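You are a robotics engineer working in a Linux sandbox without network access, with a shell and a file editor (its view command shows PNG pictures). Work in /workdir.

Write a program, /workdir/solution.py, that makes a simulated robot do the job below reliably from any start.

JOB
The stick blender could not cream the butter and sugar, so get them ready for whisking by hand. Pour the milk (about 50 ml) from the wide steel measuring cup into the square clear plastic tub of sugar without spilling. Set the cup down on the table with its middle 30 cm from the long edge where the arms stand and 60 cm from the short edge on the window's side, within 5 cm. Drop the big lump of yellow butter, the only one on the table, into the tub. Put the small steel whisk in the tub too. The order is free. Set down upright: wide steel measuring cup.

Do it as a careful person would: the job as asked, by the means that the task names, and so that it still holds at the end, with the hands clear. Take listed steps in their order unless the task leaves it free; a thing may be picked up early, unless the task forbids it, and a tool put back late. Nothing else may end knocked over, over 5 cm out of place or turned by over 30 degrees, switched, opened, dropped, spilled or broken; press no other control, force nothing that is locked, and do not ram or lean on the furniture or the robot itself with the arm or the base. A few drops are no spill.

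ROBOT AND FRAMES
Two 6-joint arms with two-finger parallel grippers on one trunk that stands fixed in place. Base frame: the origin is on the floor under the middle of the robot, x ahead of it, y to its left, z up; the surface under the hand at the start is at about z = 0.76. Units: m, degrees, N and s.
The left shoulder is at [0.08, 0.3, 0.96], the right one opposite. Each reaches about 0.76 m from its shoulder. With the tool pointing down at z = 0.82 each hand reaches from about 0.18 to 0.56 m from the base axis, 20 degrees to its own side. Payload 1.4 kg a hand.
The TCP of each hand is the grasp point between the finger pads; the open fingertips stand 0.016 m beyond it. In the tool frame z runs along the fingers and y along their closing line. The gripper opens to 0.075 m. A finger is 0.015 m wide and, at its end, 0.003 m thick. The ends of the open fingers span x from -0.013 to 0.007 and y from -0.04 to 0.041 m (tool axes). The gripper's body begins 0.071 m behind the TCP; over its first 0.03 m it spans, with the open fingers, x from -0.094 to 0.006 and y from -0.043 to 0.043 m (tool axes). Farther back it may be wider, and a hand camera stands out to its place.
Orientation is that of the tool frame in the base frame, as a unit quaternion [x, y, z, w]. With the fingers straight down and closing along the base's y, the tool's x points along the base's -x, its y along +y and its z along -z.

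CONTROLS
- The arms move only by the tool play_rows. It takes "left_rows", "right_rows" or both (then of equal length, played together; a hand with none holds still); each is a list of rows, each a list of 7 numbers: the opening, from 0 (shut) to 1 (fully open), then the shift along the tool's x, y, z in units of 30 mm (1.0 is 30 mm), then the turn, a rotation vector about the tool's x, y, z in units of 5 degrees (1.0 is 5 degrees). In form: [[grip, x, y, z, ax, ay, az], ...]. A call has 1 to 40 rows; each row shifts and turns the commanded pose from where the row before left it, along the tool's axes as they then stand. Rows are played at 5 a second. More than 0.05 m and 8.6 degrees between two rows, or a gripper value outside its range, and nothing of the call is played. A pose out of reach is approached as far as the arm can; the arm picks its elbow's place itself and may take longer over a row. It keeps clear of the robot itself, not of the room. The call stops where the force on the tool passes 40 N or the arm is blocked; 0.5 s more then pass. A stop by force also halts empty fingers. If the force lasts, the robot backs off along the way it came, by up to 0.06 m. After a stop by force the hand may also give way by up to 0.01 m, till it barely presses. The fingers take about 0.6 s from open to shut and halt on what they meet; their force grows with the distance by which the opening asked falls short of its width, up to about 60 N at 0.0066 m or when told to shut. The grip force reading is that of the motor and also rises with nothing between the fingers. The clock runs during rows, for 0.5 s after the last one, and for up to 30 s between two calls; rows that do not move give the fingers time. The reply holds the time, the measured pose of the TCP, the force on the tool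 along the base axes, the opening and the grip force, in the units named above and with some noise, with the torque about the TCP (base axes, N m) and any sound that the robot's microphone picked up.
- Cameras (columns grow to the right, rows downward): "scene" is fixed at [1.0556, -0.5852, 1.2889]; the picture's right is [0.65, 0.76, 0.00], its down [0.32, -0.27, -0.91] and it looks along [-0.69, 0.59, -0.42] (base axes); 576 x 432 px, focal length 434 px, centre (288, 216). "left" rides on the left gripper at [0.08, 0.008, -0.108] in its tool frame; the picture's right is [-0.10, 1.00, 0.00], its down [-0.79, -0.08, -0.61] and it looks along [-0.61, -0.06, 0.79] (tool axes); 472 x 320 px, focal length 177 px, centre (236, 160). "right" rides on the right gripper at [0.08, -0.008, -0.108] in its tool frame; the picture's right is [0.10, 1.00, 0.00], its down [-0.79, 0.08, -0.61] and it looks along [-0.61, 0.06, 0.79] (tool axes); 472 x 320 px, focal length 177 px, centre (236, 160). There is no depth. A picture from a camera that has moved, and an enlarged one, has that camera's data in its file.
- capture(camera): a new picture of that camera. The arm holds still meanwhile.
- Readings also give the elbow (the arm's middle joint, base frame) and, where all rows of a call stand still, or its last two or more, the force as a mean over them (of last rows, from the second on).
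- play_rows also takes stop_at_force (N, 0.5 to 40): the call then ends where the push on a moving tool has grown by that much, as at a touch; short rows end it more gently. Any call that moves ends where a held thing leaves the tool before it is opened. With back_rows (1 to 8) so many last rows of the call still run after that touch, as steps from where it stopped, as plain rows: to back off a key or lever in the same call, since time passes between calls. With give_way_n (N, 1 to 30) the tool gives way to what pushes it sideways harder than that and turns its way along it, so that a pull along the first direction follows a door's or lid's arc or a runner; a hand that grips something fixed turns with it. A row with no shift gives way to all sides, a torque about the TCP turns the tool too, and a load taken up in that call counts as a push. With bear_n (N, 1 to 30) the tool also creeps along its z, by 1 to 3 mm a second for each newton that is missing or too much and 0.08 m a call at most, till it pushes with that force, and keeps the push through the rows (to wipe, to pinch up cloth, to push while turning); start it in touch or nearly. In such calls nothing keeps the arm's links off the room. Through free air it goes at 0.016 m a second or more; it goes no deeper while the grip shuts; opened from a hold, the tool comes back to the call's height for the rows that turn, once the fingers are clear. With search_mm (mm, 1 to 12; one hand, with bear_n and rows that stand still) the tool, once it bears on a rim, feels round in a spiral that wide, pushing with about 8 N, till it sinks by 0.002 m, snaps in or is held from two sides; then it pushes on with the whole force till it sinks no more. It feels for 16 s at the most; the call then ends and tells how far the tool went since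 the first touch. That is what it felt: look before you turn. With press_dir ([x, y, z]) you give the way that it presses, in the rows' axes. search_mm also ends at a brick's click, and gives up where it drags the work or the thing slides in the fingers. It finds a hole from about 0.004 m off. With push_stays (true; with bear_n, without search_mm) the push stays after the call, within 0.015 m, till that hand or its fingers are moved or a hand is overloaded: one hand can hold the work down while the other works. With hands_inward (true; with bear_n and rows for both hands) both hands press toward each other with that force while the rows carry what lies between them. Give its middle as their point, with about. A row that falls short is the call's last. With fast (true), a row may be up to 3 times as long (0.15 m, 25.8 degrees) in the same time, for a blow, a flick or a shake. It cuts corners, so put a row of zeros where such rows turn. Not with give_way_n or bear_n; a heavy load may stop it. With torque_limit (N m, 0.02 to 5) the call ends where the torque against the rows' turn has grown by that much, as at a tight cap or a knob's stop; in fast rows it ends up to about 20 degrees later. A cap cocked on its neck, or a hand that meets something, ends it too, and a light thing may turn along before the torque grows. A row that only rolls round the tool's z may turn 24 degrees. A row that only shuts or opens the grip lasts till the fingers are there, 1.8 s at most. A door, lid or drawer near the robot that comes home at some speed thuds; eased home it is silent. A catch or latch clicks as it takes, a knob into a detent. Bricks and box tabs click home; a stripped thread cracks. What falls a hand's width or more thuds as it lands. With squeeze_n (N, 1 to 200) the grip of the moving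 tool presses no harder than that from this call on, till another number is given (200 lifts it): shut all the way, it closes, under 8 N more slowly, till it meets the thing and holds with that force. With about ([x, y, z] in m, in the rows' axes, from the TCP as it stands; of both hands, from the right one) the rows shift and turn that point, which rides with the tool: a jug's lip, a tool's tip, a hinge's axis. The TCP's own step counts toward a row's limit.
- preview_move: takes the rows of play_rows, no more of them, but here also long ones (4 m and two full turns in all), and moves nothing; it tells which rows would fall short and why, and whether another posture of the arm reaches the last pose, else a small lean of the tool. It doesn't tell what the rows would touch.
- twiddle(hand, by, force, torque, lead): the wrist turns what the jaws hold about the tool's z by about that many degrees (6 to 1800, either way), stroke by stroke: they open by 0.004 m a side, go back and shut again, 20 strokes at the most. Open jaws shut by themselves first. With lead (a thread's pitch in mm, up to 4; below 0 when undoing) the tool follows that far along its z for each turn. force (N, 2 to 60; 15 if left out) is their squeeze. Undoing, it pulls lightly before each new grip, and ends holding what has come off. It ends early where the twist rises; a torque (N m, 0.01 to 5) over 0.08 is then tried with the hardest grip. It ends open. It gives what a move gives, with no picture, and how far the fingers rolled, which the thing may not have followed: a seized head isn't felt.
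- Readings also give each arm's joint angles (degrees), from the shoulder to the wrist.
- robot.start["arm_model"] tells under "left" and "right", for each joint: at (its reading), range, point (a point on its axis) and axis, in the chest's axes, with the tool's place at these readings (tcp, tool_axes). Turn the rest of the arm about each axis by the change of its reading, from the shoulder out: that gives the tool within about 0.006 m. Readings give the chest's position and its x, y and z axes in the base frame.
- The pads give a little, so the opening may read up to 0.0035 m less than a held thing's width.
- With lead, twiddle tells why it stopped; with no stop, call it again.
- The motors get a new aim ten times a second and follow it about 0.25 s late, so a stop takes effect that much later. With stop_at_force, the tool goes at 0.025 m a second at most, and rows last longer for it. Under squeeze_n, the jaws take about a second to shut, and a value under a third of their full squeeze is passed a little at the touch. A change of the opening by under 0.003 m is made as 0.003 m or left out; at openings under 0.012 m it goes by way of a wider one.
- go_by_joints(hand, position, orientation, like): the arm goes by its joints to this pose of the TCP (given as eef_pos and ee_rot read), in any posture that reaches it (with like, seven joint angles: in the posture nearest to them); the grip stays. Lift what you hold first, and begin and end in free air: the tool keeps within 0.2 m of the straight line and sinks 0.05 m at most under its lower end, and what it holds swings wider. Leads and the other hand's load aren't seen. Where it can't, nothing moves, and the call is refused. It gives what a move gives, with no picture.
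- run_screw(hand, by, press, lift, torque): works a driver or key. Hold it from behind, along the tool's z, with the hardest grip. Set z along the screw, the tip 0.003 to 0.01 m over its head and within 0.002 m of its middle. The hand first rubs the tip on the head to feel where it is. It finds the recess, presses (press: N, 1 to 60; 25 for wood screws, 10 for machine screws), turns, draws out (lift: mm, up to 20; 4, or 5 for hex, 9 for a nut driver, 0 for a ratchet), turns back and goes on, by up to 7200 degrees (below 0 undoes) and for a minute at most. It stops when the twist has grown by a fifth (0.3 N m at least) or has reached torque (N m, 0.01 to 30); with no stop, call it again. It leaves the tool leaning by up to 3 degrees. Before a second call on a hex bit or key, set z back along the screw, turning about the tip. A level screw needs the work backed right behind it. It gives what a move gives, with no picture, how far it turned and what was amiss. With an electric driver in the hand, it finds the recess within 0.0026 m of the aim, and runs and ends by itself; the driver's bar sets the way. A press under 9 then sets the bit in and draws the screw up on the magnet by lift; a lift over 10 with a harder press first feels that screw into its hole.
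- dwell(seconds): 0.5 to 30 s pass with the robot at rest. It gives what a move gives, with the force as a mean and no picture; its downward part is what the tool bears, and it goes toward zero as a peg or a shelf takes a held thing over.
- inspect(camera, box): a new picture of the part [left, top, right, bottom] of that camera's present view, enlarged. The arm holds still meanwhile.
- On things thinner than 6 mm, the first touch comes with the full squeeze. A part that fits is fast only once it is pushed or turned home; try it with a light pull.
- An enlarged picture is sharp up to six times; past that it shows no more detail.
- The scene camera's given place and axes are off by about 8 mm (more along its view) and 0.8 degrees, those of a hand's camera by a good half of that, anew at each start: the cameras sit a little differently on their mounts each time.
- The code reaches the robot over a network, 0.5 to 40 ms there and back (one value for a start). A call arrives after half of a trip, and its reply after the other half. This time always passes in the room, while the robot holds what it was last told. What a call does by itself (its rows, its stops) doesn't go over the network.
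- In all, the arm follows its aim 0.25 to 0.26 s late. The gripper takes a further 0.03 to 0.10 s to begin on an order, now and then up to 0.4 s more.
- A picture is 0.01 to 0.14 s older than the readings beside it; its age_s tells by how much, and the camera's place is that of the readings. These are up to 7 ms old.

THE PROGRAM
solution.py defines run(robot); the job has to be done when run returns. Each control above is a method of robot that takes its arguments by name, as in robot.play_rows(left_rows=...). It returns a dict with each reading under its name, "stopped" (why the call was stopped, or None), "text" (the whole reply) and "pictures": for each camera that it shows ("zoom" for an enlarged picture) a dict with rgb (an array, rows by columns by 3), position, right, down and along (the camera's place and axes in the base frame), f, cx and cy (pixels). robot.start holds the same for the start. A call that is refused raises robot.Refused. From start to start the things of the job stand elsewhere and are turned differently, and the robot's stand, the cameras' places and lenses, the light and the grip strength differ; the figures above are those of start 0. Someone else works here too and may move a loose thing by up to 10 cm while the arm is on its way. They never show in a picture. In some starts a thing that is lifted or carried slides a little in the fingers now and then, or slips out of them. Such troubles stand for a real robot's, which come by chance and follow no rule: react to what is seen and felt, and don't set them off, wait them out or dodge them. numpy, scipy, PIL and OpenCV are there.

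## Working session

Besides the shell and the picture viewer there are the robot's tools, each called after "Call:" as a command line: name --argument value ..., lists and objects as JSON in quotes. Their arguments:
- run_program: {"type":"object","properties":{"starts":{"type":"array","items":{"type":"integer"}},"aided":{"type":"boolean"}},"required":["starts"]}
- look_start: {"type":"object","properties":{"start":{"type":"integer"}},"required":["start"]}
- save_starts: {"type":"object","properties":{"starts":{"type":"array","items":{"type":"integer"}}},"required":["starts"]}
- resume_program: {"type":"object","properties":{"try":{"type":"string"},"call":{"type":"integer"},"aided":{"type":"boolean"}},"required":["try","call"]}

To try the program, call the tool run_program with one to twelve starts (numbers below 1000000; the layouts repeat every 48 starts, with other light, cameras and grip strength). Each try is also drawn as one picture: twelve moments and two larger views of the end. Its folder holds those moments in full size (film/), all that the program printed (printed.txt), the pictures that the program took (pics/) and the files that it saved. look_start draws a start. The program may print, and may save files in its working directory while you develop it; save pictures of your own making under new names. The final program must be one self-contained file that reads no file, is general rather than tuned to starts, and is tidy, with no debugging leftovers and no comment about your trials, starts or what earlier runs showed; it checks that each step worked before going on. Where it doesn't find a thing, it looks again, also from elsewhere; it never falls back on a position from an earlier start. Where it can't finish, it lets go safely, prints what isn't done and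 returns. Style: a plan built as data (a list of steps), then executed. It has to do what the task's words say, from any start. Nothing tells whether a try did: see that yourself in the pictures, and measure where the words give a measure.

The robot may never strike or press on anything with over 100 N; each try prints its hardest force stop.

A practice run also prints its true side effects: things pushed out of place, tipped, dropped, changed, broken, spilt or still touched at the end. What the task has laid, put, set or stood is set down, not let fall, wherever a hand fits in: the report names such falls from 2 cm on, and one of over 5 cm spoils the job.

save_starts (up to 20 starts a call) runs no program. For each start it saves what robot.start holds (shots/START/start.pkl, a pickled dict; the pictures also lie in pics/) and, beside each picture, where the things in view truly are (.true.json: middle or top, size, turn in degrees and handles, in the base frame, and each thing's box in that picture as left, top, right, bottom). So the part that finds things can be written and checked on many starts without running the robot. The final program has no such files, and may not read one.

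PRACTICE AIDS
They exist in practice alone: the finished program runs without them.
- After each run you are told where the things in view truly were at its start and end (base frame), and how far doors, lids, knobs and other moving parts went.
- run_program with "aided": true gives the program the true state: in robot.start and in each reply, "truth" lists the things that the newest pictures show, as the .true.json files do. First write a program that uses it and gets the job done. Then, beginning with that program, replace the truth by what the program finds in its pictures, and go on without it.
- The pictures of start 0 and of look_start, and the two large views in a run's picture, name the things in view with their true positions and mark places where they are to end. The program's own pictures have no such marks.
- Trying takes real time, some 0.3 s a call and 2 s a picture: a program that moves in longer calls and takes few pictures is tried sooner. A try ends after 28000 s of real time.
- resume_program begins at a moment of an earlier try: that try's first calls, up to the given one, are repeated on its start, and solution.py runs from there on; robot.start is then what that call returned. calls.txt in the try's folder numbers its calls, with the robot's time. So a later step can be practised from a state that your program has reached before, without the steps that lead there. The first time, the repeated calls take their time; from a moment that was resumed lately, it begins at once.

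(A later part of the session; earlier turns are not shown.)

View /workdir/v/a.png

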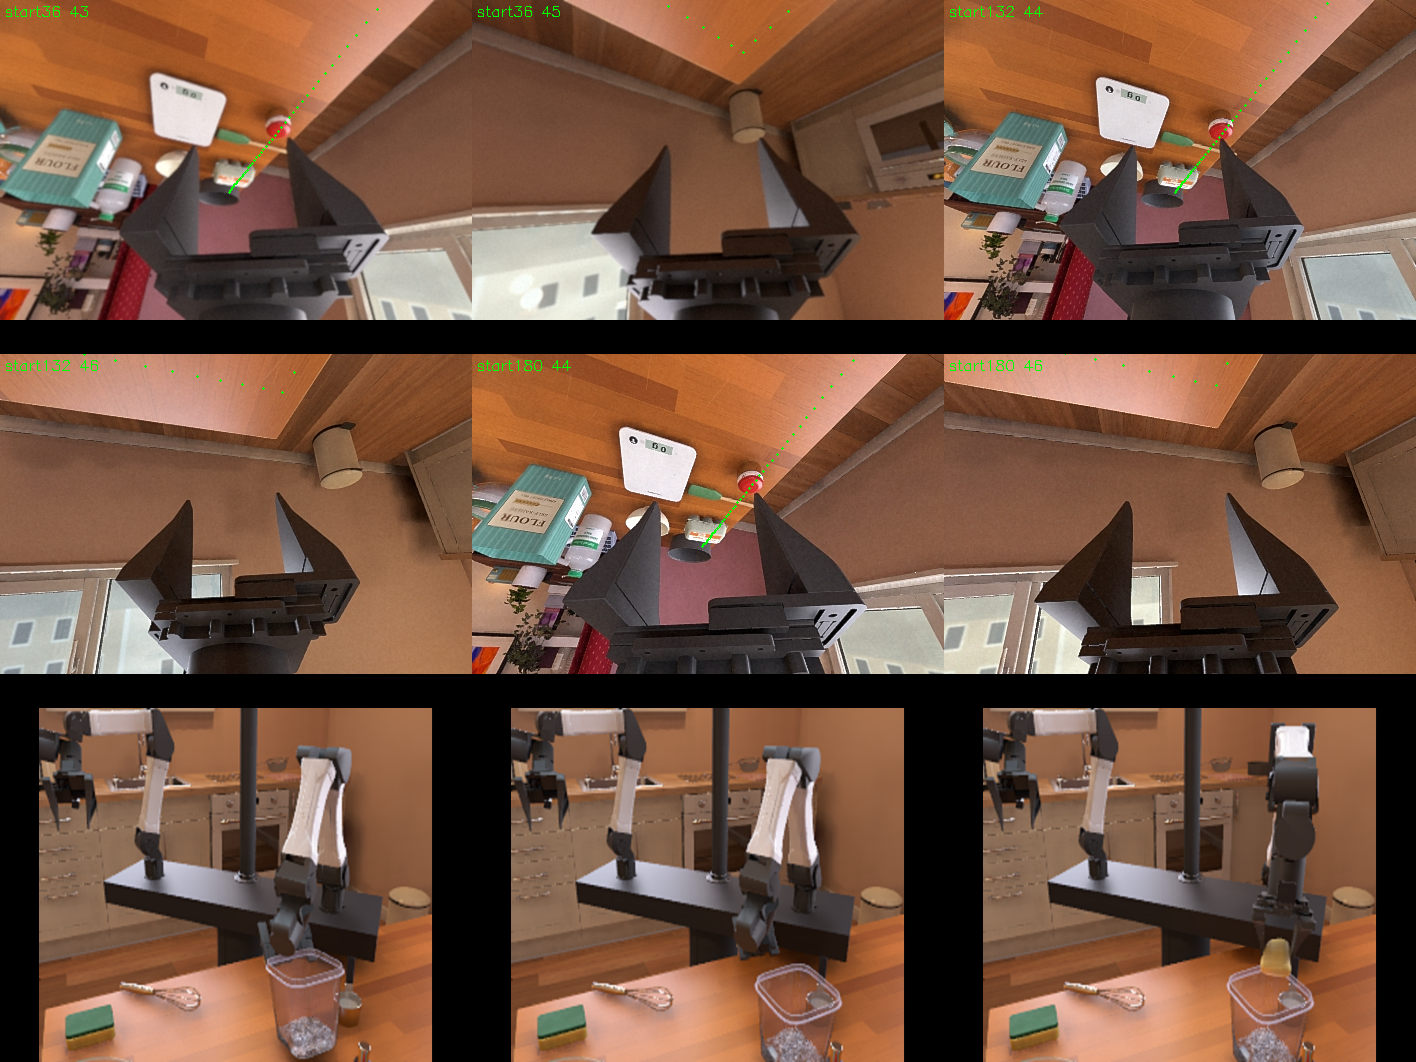

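```bash
cd /workdir; wc -l src/*.py; cat dev/build.sh; cat src/a_geometry.py
```

```text
  210 src/a_geometry.py
  434 src/b_seeing.py
  335 src/c_planning.py
   97 src/d_motion.py
  564 src/e_job.py
 1640 total
cd /workdir; cat src/*.py > solution.py; [ "$1" = log ] && cat dev/logger.py >> solution.py; python3 -m py_compile solution.py; wc -l solution.py
"""Butter, milk and whisk into the tub of sugar; the measuring cup onto its place.

Lengths are in metres, angles in degrees, poses are 4x4 matrices in the base frame.
"""
from collections import namedtuple
from contextlib import suppress
from functools import partial

import cv2
import numpy as np
from scipy import ndimage
from scipy.spatial.transform import Rotation

TABLE = 0.76
SIDES = ("left", "right")
OTHER = {"left": "right", "right": "left"}
OUTWARD = {"left": 1.0, "right": -1.0}


class Trouble(Exception):
    """A step did not work out."""


# ---------------------------------------------------------------- poses

def shift(x=0.0, y=0.0, z=0.0):
    offset = np.stack(np.broadcast_arrays(x, y, z), -1)
    pose = np.zeros(offset.shape[:-1] + (4, 4)) + np.eye(4)
    pose[..., :3, 3] = offset
    return pose


def turn(axis, degrees):
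    angle = np.radians(degrees)
    i, j = {"x": (1, 2), "y": (2, 0), "z": (0, 1)}[axis]
    pose = np.zeros(np.shape(angle) + (4, 4)) + np.eye(4)
    pose[..., i, i] = pose[..., j, j] = np.cos(angle)
    pose[..., j, i] = np.sin(angle)
    pose[..., i, j] = -np.sin(angle)
    return pose


def on_table(x, y, yaw=0.0):
    return shift(x, y, TABLE) @ turn("z", yaw)


def place_of(pose):
    return pose[..., :3, 3]


def yaw_of(pose):
    return np.degrees(np.arctan2(pose[..., 1, 0], pose[..., 0, 0]))


def lying(pose):
    """The pose on the table straight below."""
    return on_table(*place_of(pose)[:2], yaw_of(pose))


def is_level(pose):
    return pose[2, 2] > 0.98


def apply(pose, points):
    """Points (k, 3) in the frames of poses (..., 4, 4), as base points (..., k, 3)."""
    return np.asarray(points) @ np.swapaxes(pose[..., :3, :3], -1, -2) + pose[..., None, :3, 3]


def inverse(pose):
    return np.linalg.inv(pose)


def wrap(degrees, period=360.0):
    return (degrees + period / 2) % period - period / 2


def gap(a, b):
    """The distance and the angle between two poses."""
    angle = Rotation.from_matrix(a[:3, :3].T @ b[:3, :3]).magnitude()
    return np.linalg.norm(place_of(a) - place_of(b)), np.degrees(angle)


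def between(a, b, fractions):
    """Poses on the straight way from a to b."""
    fractions = np.asarray(fractions, float)[:, None]
    spin = Rotation.from_matrix(a[:3, :3].T @ b[:3, :3]).as_rotvec()
    poses = shift(*(place_of(a) + fractions * (place_of(b) - place_of(a))).T)
    poses[:, :3, :3] = a[:3, :3] @ Rotation.from_rotvec(fractions * spin).as_matrix()
    return poses


def mesh(*axes):
    """All combinations of the values, one flat array for each axis."""
    return [a.ravel() for a in np.meshgrid(*[np.asarray(a, float) for a in axes], indexing="ij")]


def pointing(azimuth, lean):
    """A tool that leans from straight down toward an azimuth, with its camera trailing."""
    return turn("z", azimuth) @ turn("y", 180.0 - np.asarray(lean))


# ---------------------------------------------------------------- the arms

JOINT_LOW = np.array([-140.0, -88.0, -88.0, -88.0, -88.0, -118.0])
JOINT_HIGH = np.array([140.0, 118.0, 85.0, 88.0, 88.0, 118.0])
SHOULDER_OUT, UPPER_ARM, FOREARM, FOREARM_UP, WRIST, HAND, HAND_CRANK = (
    0.02, 0.264, 0.245, 0.06, 0.074, 0.1663, 0.044)
FULL_OPENING = 0.075
CAMERA_IN_TOOL = np.array([0.08, 0.0, -0.108])
STAND_CORNER = np.array([0.17, 0.44, 0.9])


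def arm_base(side):
    return np.array([0.06, 0.3 * OUTWARD[side], 0.96])


def arm_frames(side, joints):
    """The frames of the elbow, the forearm's end, the wrist and the tool."""
    q = np.moveaxis(np.asarray(joints, float), -1, 0)
    elbow = (shift(*arm_base(side)) @ turn("z", q[0]) @ shift(x=SHOULDER_OUT)
             @ turn("y", q[1]) @ shift(z=UPPER_ARM))
    forearm = elbow @ turn("y", q[2]) @ shift(FOREARM, 0, FOREARM_UP)
    wrist = forearm @ turn("y", q[3]) @ shift(x=WRIST)
    tool = wrist @ turn("z", q[4]) @ turn("x", q[5]) @ shift(HAND, 0, -HAND_CRANK) @ turn("y", 90)
    return elbow, forearm, wrist, tool


def joints_for(side, tool):
    """The joint angles for tool poses, and by how many degrees they keep off their limits."""
    x, y, z = (tool[..., :3, k] for k in range(3))
    wrist = place_of(tool) - HAND * z - HAND_CRANK * x - arm_base(side)
    swing = np.arctan2(wrist[..., 1], wrist[..., 0])
    c, s = np.cos(swing), np.sin(swing)
    pitch = np.arctan2(-z[..., 2], c * z[..., 0] + s * z[..., 1])
    pitch = np.where(pitch < -np.pi / 2, pitch + 2 * np.pi, pitch)
    sideways = np.arcsin(np.clip(c * z[..., 1] - s * z[..., 0], -1, 1))
    up = np.stack([c * np.sin(pitch), s * np.sin(pitch), np.cos(pitch)], -1)
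    roll = np.arctan2((up * y).sum(-1), -(up * x).sum(-1))
    out = np.hypot(wrist[..., 0], wrist[..., 1]) - SHOULDER_OUT - WRIST * np.cos(pitch)
    height = wrist[..., 2] + WRIST * np.sin(pitch)
    reach, lower = np.hypot(out, height), np.hypot(FOREARM, FOREARM_UP)
    bend = np.arccos(np.clip((reach**2 - UPPER_ARM**2 - lower**2) / (2 * UPPER_ARM * lower), -1, 1))
    shoulder = np.arctan2(out, height) - np.arctan2(lower * np.sin(bend), UPPER_ARM + lower * np.cos(bend))
    elbow = bend - np.arctan2(FOREARM, FOREARM_UP)
    joints = np.degrees(np.stack([swing, shoulder, elbow, pitch - shoulder - elbow, sideways, roll], -1))
    stretch = np.degrees(bend) - 22 - 1000 * np.maximum(0, reach - UPPER_ARM - lower)
    spare = np.minimum(joints - JOINT_LOW, JOINT_HIGH - joints)
    spare[..., 4] -= 12
    return joints, np.minimum(spare.min(-1), stretch)


def hand_balls(opening):
    """The hand as balls (x, y, z, radius) in the tool frame; the first four are the finger ends."""
    finger = [(-0.003, 0.002, 0.009, 0.007), (-0.006, 0.003, -0.005, 0.010), (-0.004, 0.006, -0.022, 0.010),
              (-0.024, 0.006, -0.016, 0.010), (-0.006, 0.011, -0.043, 0.015), (-0.034, 0.011, -0.038, 0.015),
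              (-0.060, 0.011, -0.044, 0.015), (-0.087, 0.011, -0.056, 0.015)]
    balls = [(x, sign * (opening / 2 + y), z, r) for x, y, z, r in finger for sign in (1, -1)]
    balls += [(x, y, -0.073, 0.02) for x in (-0.01, -0.045, -0.082) for y in (-0.028, 0.028)]
    balls += [(-0.044, 0, -0.11, 0.035), (-0.044, 0, -0.166, 0.04), (-0.085, 0, -0.1, 0.02),
              (0.087, 0, -0.117, 0.02), (0.02, 0, -0.12, 0.008), (0.05, 0, -0.12, 0.008)]
    return np.array(balls)


def arm_balls(side, joints, opening):
    """The centres (..., k, 3) and radii (k) of the balls that cover hand, wrist and forearm."""
    elbow, forearm, wrist, tool = arm_frames(side, joints)
    hand = hand_balls(opening)
    links = [place_of(wrist @ shift(z=0.055))]
    links += [place_of(forearm) + f * (place_of(elbow) - place_of(forearm)) for f in (0, 0.3, 0.6, 1)]
    centres = np.concatenate([apply(tool, hand[:, :3]), np.stack(links, -2)], -2)
    return centres, np.r_[hand[:, 3], 0.043, 0.05, 0.04, 0.04, 0.055]


# ---------------------------------------------------------------- the things
# Each has its origin on the table. The cup's x runs toward its handle, the whisk's
# toward its wires and the butter's along its broad faces.

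CUP_RADIUS, CUP_HEIGHT = 0.029, 0.040
SLEEVE_FOOT, SLEEVE_TOP = np.array([0.040, 0, 0.053]), np.array([0.067, 0, 0.095])
TUB_HALF, TUB_FOOT_HALF, TUB_CORNER, TUB_HEIGHT = 0.064, 0.048, 0.026, 0.142
WHISK_END, WHISK_NECK, WHISK_BULB = (np.array(p) for p in (
    [-0.111, 0, 0.008], [-0.017, 0, 0.015], [0.085, 0, 0.023]))
BUTTER_ROUNDING = 0.012
BUTTER_CORNERS = np.array([(-15, -6, 11), (-15, 4, 11), (14, -7, 11), (14, 3, 12),
                           (-9, -3, 38), (-8, 5, 45), (9, 0, 44), (10, 4, 46)]) / 1000


def ball_chain(a, b, first, last, count):
    return np.linspace(np.r_[a, first], np.r_[b, last], count)


BALLS = {
    "cup": np.vstack([[(0.014 * np.cos(a), 0.014 * np.sin(a), z, 0.016)
                       for a in np.arange(6) * np.pi / 3 for z in (0.013, 0.028)],
                      ball_chain(SLEEVE_FOOT, SLEEVE_TOP, 0.008, 0.008, 4)]),
    "butter": np.array([(-0.01, 0, 0.021, 0.023), (0.01, 0, 0.021, 0.023), (0, 0, 0.039, 0.021)]),
    "whisk": np.vstack([ball_chain(WHISK_END, WHISK_NECK, 0.008, 0.008, 6),
                        ball_chain(WHISK_NECK, WHISK_BULB, 0.005, 0.023, 6)[1:]]),
    "whisk in the tub": np.array([(0, 0, 0.13, 0.115)]),
}


def tub_distance(tub, points):
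    """From points to the tub's wall."""
    local = (points - place_of(tub)) @ tub[:3, :3]
    height = local[..., 2]
    half = np.interp(height, [0, TUB_HEIGHT - 0.015], [TUB_FOOT_HALF, TUB_HALF - 0.003])
    corner = np.abs(local[..., :2]) - (half - TUB_CORNER)[..., None]
    outside = np.linalg.norm(np.maximum(corner, 0), axis=-1) + np.minimum(corner.max(-1), 0) - TUB_CORNER
    return np.hypot(outside, np.maximum(0, height - TUB_HEIGHT)) - 0.003
```

```bash
cd /workdir; cat src/c_planning.py
```

```text
# ---------------------------------------------------------------- planning
# Poses are rated by their ease: 1 where joints and surroundings leave plenty of room,
# 0 where they leave none.

AMPLE_DEGREES, AMPLE_ROOM, ENOUGH = 20.0, 0.03, 0.2
SIGHT = {"butter": ((0, 0, 0.025), 0.25, 13), "cup": ((0.01, 0, 0.04), 0.26, 10), "whisk": ((0, 0, 0.012), 0.29, 20)}
PARK = {side: shift(0.31, 0.38 * OUTWARD[side], 1.05) @ pointing(-38 * OUTWARD[side], 44) for side in SIDES}

GOAL_FROM_CORNER = np.array([0.30, -0.60])
LIFT = {"butter": 0.045, "cup": 0.033, "whisk": 0.045}

Hold = namedtuple("Hold", "pose liking opening serves")
Grip = namedtuple("Grip", "side hold relay")


class Room:
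    """What stands on the table, and how much room it leaves to the arms.

    The table's axes run across it and along it toward the window; its near corner there is given in these axes.
    """

    def __init__(self):
        self.things = {}
        self.clutter = None
        self.axes = None
        self.corner = None
        self.butter_in_tub = None
        self.parked = {side: arm_balls(side, joints_for(side, PARK[side])[0], FULL_OPENING) for side in SIDES}

    def goal(self):
        return self.axes @ on_table(*(self.corner + GOAL_FROM_CORNER))

    def from_edge(self, points):
        return points @ self.axes[:3, 0] - self.corner[0]

    def distance(self, points, skip=()):
        """From points to the nearest obstacle other than the table top."""
        nearest = self.thing_distance(points, skip)
        return nearest if self.clutter is None else np.minimum(nearest, self.clutter.distance(points))

    def thing_distance(self, points, skip=()):
        """From points to the robot's stand or the nearest of the job's things."""
        nearest = np.linalg.norm(np.maximum(0, np.abs(points) - STAND_CORNER), axis=-1)
        for name, pose in self.things.items():
            if name in skip:
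                continue
            if name == "tub":
                nearest = np.minimum(nearest, tub_distance(pose, points))
                continue
            close = np.linalg.norm(points - place_of(pose), axis=-1) < 0.22
            offsets = points[close][:, None] - apply(pose, BALLS[name][:, :3])
            apart = (np.sqrt(np.einsum("ijk,ijk->ij", offsets, offsets)) - BALLS[name][:, 3]).min(-1)
            nearest[close] = np.minimum(nearest[close], apart)
        return nearest

    def clearance(self, side, joints, opening, skip=(), load=None, lifted=False):
        """The room round an arm in postures (n, 6); load holds a carried thing's balls in the tool frame."""
        centres, radii = arm_balls(side, joints, opening)
        over_table = centres[..., 2] - TABLE - radii + 0.008
        room = over_table[:, 0 if lifted else 4:].min(-1)
        if load is not None:
            carried = apply(arm_frames(side, joints)[-1], load[:, :3])
            room = np.minimum(room, (self.distance(carried, skip) - load[:, 3]).min(-1) + 0.008)
            if lifted:
                room = np.minimum(room, (carried[..., 2] - TABLE - load[:, 3]).min(-1) + 0.008)
        others, sizes = self.parked[OTHER[side]]
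        to_other = np.linalg.norm(centres[:, -12:, None] - others[-12:], axis=-1) - sizes[-12:] - radii[-12:, None]
        return np.minimum.reduce([room, (self.distance(centres, skip) - radii).min(-1), to_other.min((1, 2)) - 0.02])

    def ease(self, side, tools, opening, skip=(), load=None):
        joints, spare = joints_for(side, tools.reshape(-1, 4, 4))
        ease = np.minimum(spare / AMPLE_DEGREES, 1.0)
        usable = np.flatnonzero(ease > 0)
        for first in range(0, len(usable), 2000):
            chunk = usable[first:first + 2000]
            ease[chunk] = np.minimum(ease[chunk], self.clearance(side, joints[chunk], opening, skip, load) / AMPLE_ROOM)
        return ease.reshape(tools.shape[:-2])

    def way_ease(self, side, ways, opening, skip=(), load=None):
        """The least ease along each way (..., poses, 4, 4); a jump of the joints rules a way out."""
        joints, spare = joints_for(side, ways)
        ease = np.minimum(spare.min(-1) / AMPLE_DEGREES, 1.0)
        ease[np.abs(np.diff(joints, axis=-2)).max((-1, -2)) > 90] = -1.0
        usable = ease > 0
        ease[usable] = self.ease(side, ways[usable], opening, skip, load).min(-1)
        return ease


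def load_of(name, hold):
    """The balls of a held thing in the tool frame."""
    return np.c_[apply(inverse(hold), BALLS[name][:, :3]), BALLS[name][:, 3]]


def holds_for(name):
    """The ways to hold a thing."""
    def family(poses, liking, opening, serves=True):
        return [Hold(pose, like, opening, serves) for pose, like in zip(poses, liking)]

    if name == "cup":
        lean, flip = mesh([-45, -30, -15, 0, 15, 30, 45, 52, 58, 64], [0, 180])
        poses = shift(*(SLEEVE_FOOT + SLEEVE_TOP) / 2) @ pointing(180, lean) @ turn("z", flip) @ shift(0.006, 0, 0.004)
        liking, natural = 1 - np.abs(lean - 45) / 250, (lean > 0) & (flip == 0)
        holds = family(poses[natural], liking[natural], 0.05) + family(poses[~natural], liking[~natural], 0.05, False)
        azimuth, lean = mesh([-40, -20, 0, 20, 40, 145, 160, 180, 200, 215], [0, 15, 28, 40])
        poses = shift(z=0.024) @ pointing(azimuth, lean) @ shift(x=0.005)
        hand, handle = hand_balls(FULL_OPENING), BALLS["cup"][-4:]
        apart = np.linalg.norm(apply(poses, hand[:, :3])[:, :, None] - handle[:, :3], axis=-1)
        clear = (apart - hand[:, 3:] - handle[:, 3]).min((1, 2)) > 0.006
        return holds + family(poses[clear], 0.55 - lean[clear] / 400, FULL_OPENING, False)
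    if name == "whisk":
        lean, flip, roll = mesh([-40, -30, -20, -10, 0, 10, 20, 30, 40], [0, 180], [-24, -12, 0, 12, 24])
        poses = shift(-0.07, 0, 0.011) @ turn("x", roll) @ pointing(0, lean) @ turn("z", flip) @ shift(0.003, 0, -0.006)
        liking = 1 - np.abs(lean) / 400 - np.abs(roll) / 100
        plain = lean % 20 == 0
        return family(poses, liking, 0.045) + family(shift(0.04, 0, 0.003) @ poses[plain], liking[plain] - 0.4, 0.045, False)
    azimuth, lean, roll = mesh(np.arange(0, 360, 90), [-30, -15, 0, 15, 30, 40], [-15, 0, 15])
    poses = shift(z=0.024) @ turn("z", azimuth) @ turn("x", roll) @ pointing(0, lean) @ shift(x=0.005)
    liking, broad = 1 - np.abs(lean) / 200 - np.abs(roll) / 100, azimuth % 180 == 0
    return family(poses[broad], liking[broad], 0.066) + family(poses[~broad], liking[~broad] - 0.3, FULL_OPENING)


def look_pose(name, thing, hold):
    """The tool, turned as for the grasp, where its camera has the thing in clear view."""
    point, distance, angle = SIGHT[name]
    in_tool = apply(inverse(hold), [point])[0]
    wanted = CAMERA_IN_TOOL + distance * turn("y", -angle)[:3, 2]
    return thing @ hold @ shift(*(in_tool - wanted))


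def vantage(room, side, point, nearest):
    """A tool pose from which the hand's camera looks down on a point, or None."""
    heading = np.degrees(np.arctan2(*(point - arm_base(side))[1::-1]))
    swing, lean, distance = mesh([-40, -20, 0, 20, 40], np.arange(-10, 60, 10), nearest + np.array([0, 0.04, 0.09, 0.16]))
    in_tool = CAMERA_IN_TOOL + distance[:, None] * turn("y", -12)[:3, 2]
    tools = shift(*point) @ pointing(heading + swing, lean) @ shift(*-in_tool.T)
    ease = room.ease(side, tools, FULL_OPENING)
    best = np.argmax(np.minimum(ease, 0.6) - lean / 200 - 2 * distance - np.abs(swing) / 1000)
    return tools[best] if ease[best] > ENOUGH else None


def grasp_ease(room, side, name, things, hold):
    """The ease of looking at, grasping and lifting a thing at each of its poses."""
    grasp, look = things @ hold.pose, look_pose(name, things, hold.pose)
    ways = np.stack([look, grasp @ shift(z=-0.04), grasp, shift(z=0.06) @ grasp], -3)
    return room.way_ease(side, ways, hold.opening, skip=[name])


def pour_poses(tub, handle, lip, tilt):
    """The cup, tilted over the tub's middle at the rim's point that lies `lip` round from the handle."""
    clear = TUB_HEIGHT + 0.04 + 0.8 * CUP_HEIGHT * np.maximum(np.cos(np.radians(tilt)), 0)
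    return (shift(*place_of(tub)) @ turn("z", handle + lip) @ shift(-0.012, 0, clear) @ turn("y", tilt)
            @ shift(-CUP_RADIUS, 0, -CUP_HEIGHT) @ turn("z", -lip))


FULL_TILT = 115.0

# How far a held thing keeps above its pose at the tub while it is brought there: at least, and if the arm can.
RISE = {"cup": (0.015, 0.04), "whisk": (0.148, 0.19)}
# Down to this height above its last pose the whisk keeps to the tub's middle.
ENTRY = 0.06


def rise_over(room, side, name, tool):
    """How high the arm can hold a thing above a tool pose at the tub."""
    rises = np.linspace(*RISE[name], 6)
    ease = np.minimum.accumulate(room.ease(side, shift(z=rises) @ tool, 0.016, skip=[name]))
    return rises[max(0, np.count_nonzero(ease > ENOUGH) - 1)]


def best_pour(room, side, hold):
    """(ease, handle azimuth, lip angle) of the easiest pour."""
    handle, lip = mesh(np.arange(0, 360, 8), [-130, -115, -100, -85, 85, 100, 115, 130])
    ways = pour_poses(room.things["tub"], handle[:, None], lip[:, None], np.linspace(0, FULL_TILT, 7)) @ hold
    ways = np.concatenate([shift(z=RISE["cup"][0]) @ ways[:, :1], ways], 1)
    ease = room.way_ease(side, ways, 0.014, skip=["cup"])
    best = np.argmax(ease + joints_for(side, ways)[1].min(-1) / 400)
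    return ease[best], handle[best], lip[best]


def best_stand(room, side, hold):
    """(ease, pose) for the cup at its goal, giving way a little to anything that stands there."""
    yaw, dx, dy = mesh(np.arange(0, 360, 10), [-0.02, 0, 0.02], [-0.02, 0, 0.02])
    stands = room.goal() @ shift(dx, dy) @ turn("z", yaw) @ shift(x=-0.01)
    tools = stands @ hold
    ways = np.stack([shift(z=0.1) @ tools, tools, tools @ shift(z=-0.06)], -3)
    ease = room.way_ease(side, ways, 0.05, skip=["cup"], load=load_of("cup", hold))
    best = np.argmax(np.minimum(ease, 0.5) - 10 * np.hypot(dx, dy) + joints_for(side, ways)[1].min(-1) / 400)
    return ease[best], stands[best]


def best_drop(room, side, hold):
    """(ease, tool pose) for letting the butter go in the tub's mouth."""
    tub = room.things["tub"]
    heading = np.degrees(np.arctan2(*(place_of(tub) - arm_base(side))[1::-1]))
    azimuth, lean, height = mesh(heading + np.array([-20, 0, 20]), np.arange(20, 90, 10), [0.025, 0.04, 0.055])
    middle = apply(inverse(hold), [(0, 0, 0.026)])[0]
    tools = shift(*place_of(tub)) @ shift(z=TUB_HEIGHT + height) @ pointing(azimuth, lean) @ shift(*-middle)
    ways = np.stack([shift(z=0.04) @ tools, tools], -3)
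    ease = room.way_ease(side, ways, 0.055, skip=["butter"])
    best = np.argmax(np.minimum(ease, 0.8) - 4 * height - lean / 1000 - np.abs(azimuth - heading) / 1000)
    return ease[best], tools[best]


def over_middle(room, tools, hold):
    """The tool poses, shifted sideways so that the whisk's wires hang over the tub's middle."""
    bulbs = place_of(tools @ inverse(hold) @ shift(*WHISK_BULB))
    return shift(*(place_of(room.things["tub"]) - bulbs).T[:2]) @ tools


def best_insertion(room, side, hold):
    """(ease, tool pose) for the whisk with its wires on the sugar and its handle leaning to the rim."""
    tub = room.things["tub"]
    azimuth, lean, spin = mesh(np.arange(0, 360, 15), [14, 22, 28], np.arange(0, 360, 15))
    bulbs = shift(*place_of(tub)) @ turn("z", azimuth) @ shift(0.018, 0, 0.012 + 0.023)
    tools = bulbs @ turn("y", 90 - lean) @ turn("x", spin) @ turn("y", 4.4) @ shift(*-WHISK_BULB) @ hold
    entry, least, ample = (shift(z=rise) @ over_middle(room, tools, hold) for rise in (ENTRY, *RISE["whisk"]))
    ways = np.stack([least, entry, tools, tools @ shift(z=-0.04)], -3)
    ease = room.way_ease(side, ways, 0.035, skip=["whisk"])
    merit = ease - np.abs(lean - 22) / 100 + 0.3 * (joints_for(side, ample)[1] > ENOUGH * AMPLE_DEGREES) * (ease > ENOUGH)
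    if room.butter_in_tub is not None:
        merit += 8 * np.linalg.norm(place_of(bulbs)[:, :2] - room.butter_in_tub[:2], axis=-1) * (ease > ENOUGH)
    best = np.argmax(merit + joints_for(side, ways)[1].min(-1) / 400)
    return ease[best], tools[best]


USES = {"pour": best_pour, "stand": best_stand, "drop": best_drop, "insert": best_insertion}


def use_ease(room, use, side, hold):
    return USES[use](room, side, hold)[0] if use else 1.0


def stands_free(room, name, poses):
    """Whether a thing at each of the poses leaves room for fingers round it, and is well on the table."""
    balls = BALLS[name]
    centres = apply(poses, balls[:, :3])
    apart = (room.distance(centres, skip=[name]) - balls[:, 3]).min(-1)
    return (apart > 0.04) & ((room.from_edge(centres) - balls[:, 3]).min(-1) > 0.03)


def free_spots(room, name, here):
    """Poses on the near part of the table where a thing can be set down to be grasped anew."""
    x, y, yaw = mesh(room.corner[0] + np.array([0.08, 0.14, 0.2, 0.26]), np.arange(-0.36, 0.37, 0.08), np.arange(0, 360, 30))
    spots = np.concatenate([room.axes @ on_table(x, y, yaw), here @ turn("z", np.arange(30, 360, 30))])
    return spots[stands_free(room, name, spots)]


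def plan_grip(room, name, use, enough):
    """Which hand takes a thing how, or None; relay is where to set it down first if no hold serves the use."""
    options = [(side, hold) for side in SIDES for hold in holds_for(name)]
    here = room.things[name]
    liking = np.array([hold.liking for _, hold in options])
    now = np.array([grasp_ease(room, side, name, here[None], hold)[0] for side, hold in options])
    serves = np.array([use_ease(room, use, side, hold.pose) if hold.serves and (ease > 0 or hold.liking > 0.89) else -1.0
                       for ease, (side, hold) in zip(now, options)])

    def merit(ease):
        return np.where(ease > enough, np.minimum(ease, 0.7), ease - 3)

    direct = merit(np.minimum(now, serves)) + liking
    best = np.argmax(direct)
    firsts, finals = np.flatnonzero(now > enough), np.flatnonzero(serves > 1.5 * enough)
    if min(now[best], serves[best]) < 1.5 * enough and len(firsts) and len(finals):
        spots = free_spots(room, name, here)
        there = {k: grasp_ease(room, options[k][0], name, spots, options[k][1]) for k in {*firsts, *finals}}
        worth = np.max([merit(np.minimum(there[k], serves[k])) + liking[k] for k in finals], 0)
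        handy = np.hypot(room.from_edge(place_of(spots)) - 0.12, np.abs(spots[:, 1, 3]) - 0.15)
        worth = np.where(worth > 0, worth + 1, -5 * handy)
        worth -= 0.6 * np.linalg.norm(place_of(spots) - place_of(here), axis=-1)
        worth -= np.abs(wrap(yaw_of(spots) - yaw_of(here))) / 1500
        relays = np.array([merit(np.minimum(now[k], there[k])) + liking[k] + worth for k in firsts])
        for k, spot in zip(*np.unravel_index(np.argsort(-relays.ravel())[:60], relays.shape)):
            side, hold = options[firsts[k]]
            if (relays[k, spot] > (2 if direct[best] > 0 else 0)
                    and best_level_way(room, name, side, hold.pose, here, spots[spot])[0] > 0.75 * enough):
                return Grip(side, hold, spots[spot])
    return Grip(*options[best], None) if direct[best] > 0 else None


def joint_way(side, start, end):
    """Tool poses on the way on which all joints turn evenly."""
    first, last = joints_for(side, start)[0], joints_for(side, end)[0]
    count = int(np.abs(last - first).max() / 4) + 2
    return arm_frames(side, np.linspace(first, last, count))[-1]


def free_way(room, side, start, end, opening, load=None):
    """A way of the tool from start to end that keeps clear of everything."""
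    def rated(stops):
        way = np.concatenate([joint_way(side, a, b) for a, b in zip(stops, stops[1:])])
        clear = room.clearance(side, joints_for(side, way)[0], opening, load=load, lifted=True)
        travelled = np.r_[0, np.cumsum(np.linalg.norm(np.diff(place_of(way), axis=0), axis=-1))]
        wanted = np.minimum(0.035, np.minimum(clear[0] + travelled / 6, clear[-1] + (travelled[-1] - travelled) / 6))
        return np.maximum(wanted - clear - 0.002, 0).max(), travelled[-1], way

    lack, _, way = rated([start, end])
    if lack == 0:
        return way

    def eased(pose):
        joints = joints_for(side, pose)[0]
        poses = [pose, shift(z=0.06) @ pose, pose @ shift(z=-0.06)]
        poses += [arm_frames(side, joints - [0, rise, 0, 0, 0, 0])[-1] for rise in (12, 28)]
        return [p for p in poses if p is pose or joints_for(side, p)[1] > 2]

    ways = [rated([start, a, b, end]) for a in eased(start) for b in eased(end)]
    ways += [rated([start, a, PARK[side], b, end]) for a in eased(start)[::2] for b in eased(end)[::2]]
    lack, _, way = min(ways, key=lambda w: 100 * w[0] + w[1])
    if lack > 0.02:
        raise Trouble("no clear way for the hand")
    return way


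def best_level_way(room, name, side, hold, start, end):
    """(ease, way of the tool) on which a held thing keeps upright: up, across round the arm's base, down."""
    def polar(pose):
        x, y, _ = place_of(pose) - arm_base(side)
        return np.array([np.hypot(x, y), np.degrees(np.arctan2(y, x)), yaw_of(pose), pose[2, 3]])

    first, last = polar(start), polar(end)
    heights = TABLE + np.array([LIFT[name], 0.07, 0.12, TUB_HEIGHT + 0.03])
    leave, arrive, pull, extra = (v[:, None] for v in mesh(
        np.unique(np.maximum(heights, first[3])), np.unique(np.maximum(heights, last[3])), [0, 0.05, 0.1], [0, -360, 360]))
    t = np.linspace(0, 1, 25)
    radius = first[0] + t * (last[0] - first[0]) - pull * np.sin(np.pi * t)
    angle = first[1] + t * (last[1] - first[1])
    yaw = first[2] + t * (wrap(last[2] - first[2]) + extra)
    top = np.maximum(leave, arrive)
    height = top - (top - leave) * np.maximum(0, 1 - 2 * t) - (top - arrive) * np.maximum(0, 2 * t - 1)
    across = shift(*arm_base(side)[:2], height) @ turn("z", angle) @ shift(x=radius) @ turn("z", yaw - angle)
    ease = room.way_ease(side, across @ hold, 0.02, [name], load_of(name, hold))
    best = np.argmax(np.minimum(ease, 0.7) - (top + (leave + arrive) / 4 + pull + np.abs(extra) / 1000)[:, 0])
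    return ease[best], np.concatenate([across[best], [end]]) @ hold
```

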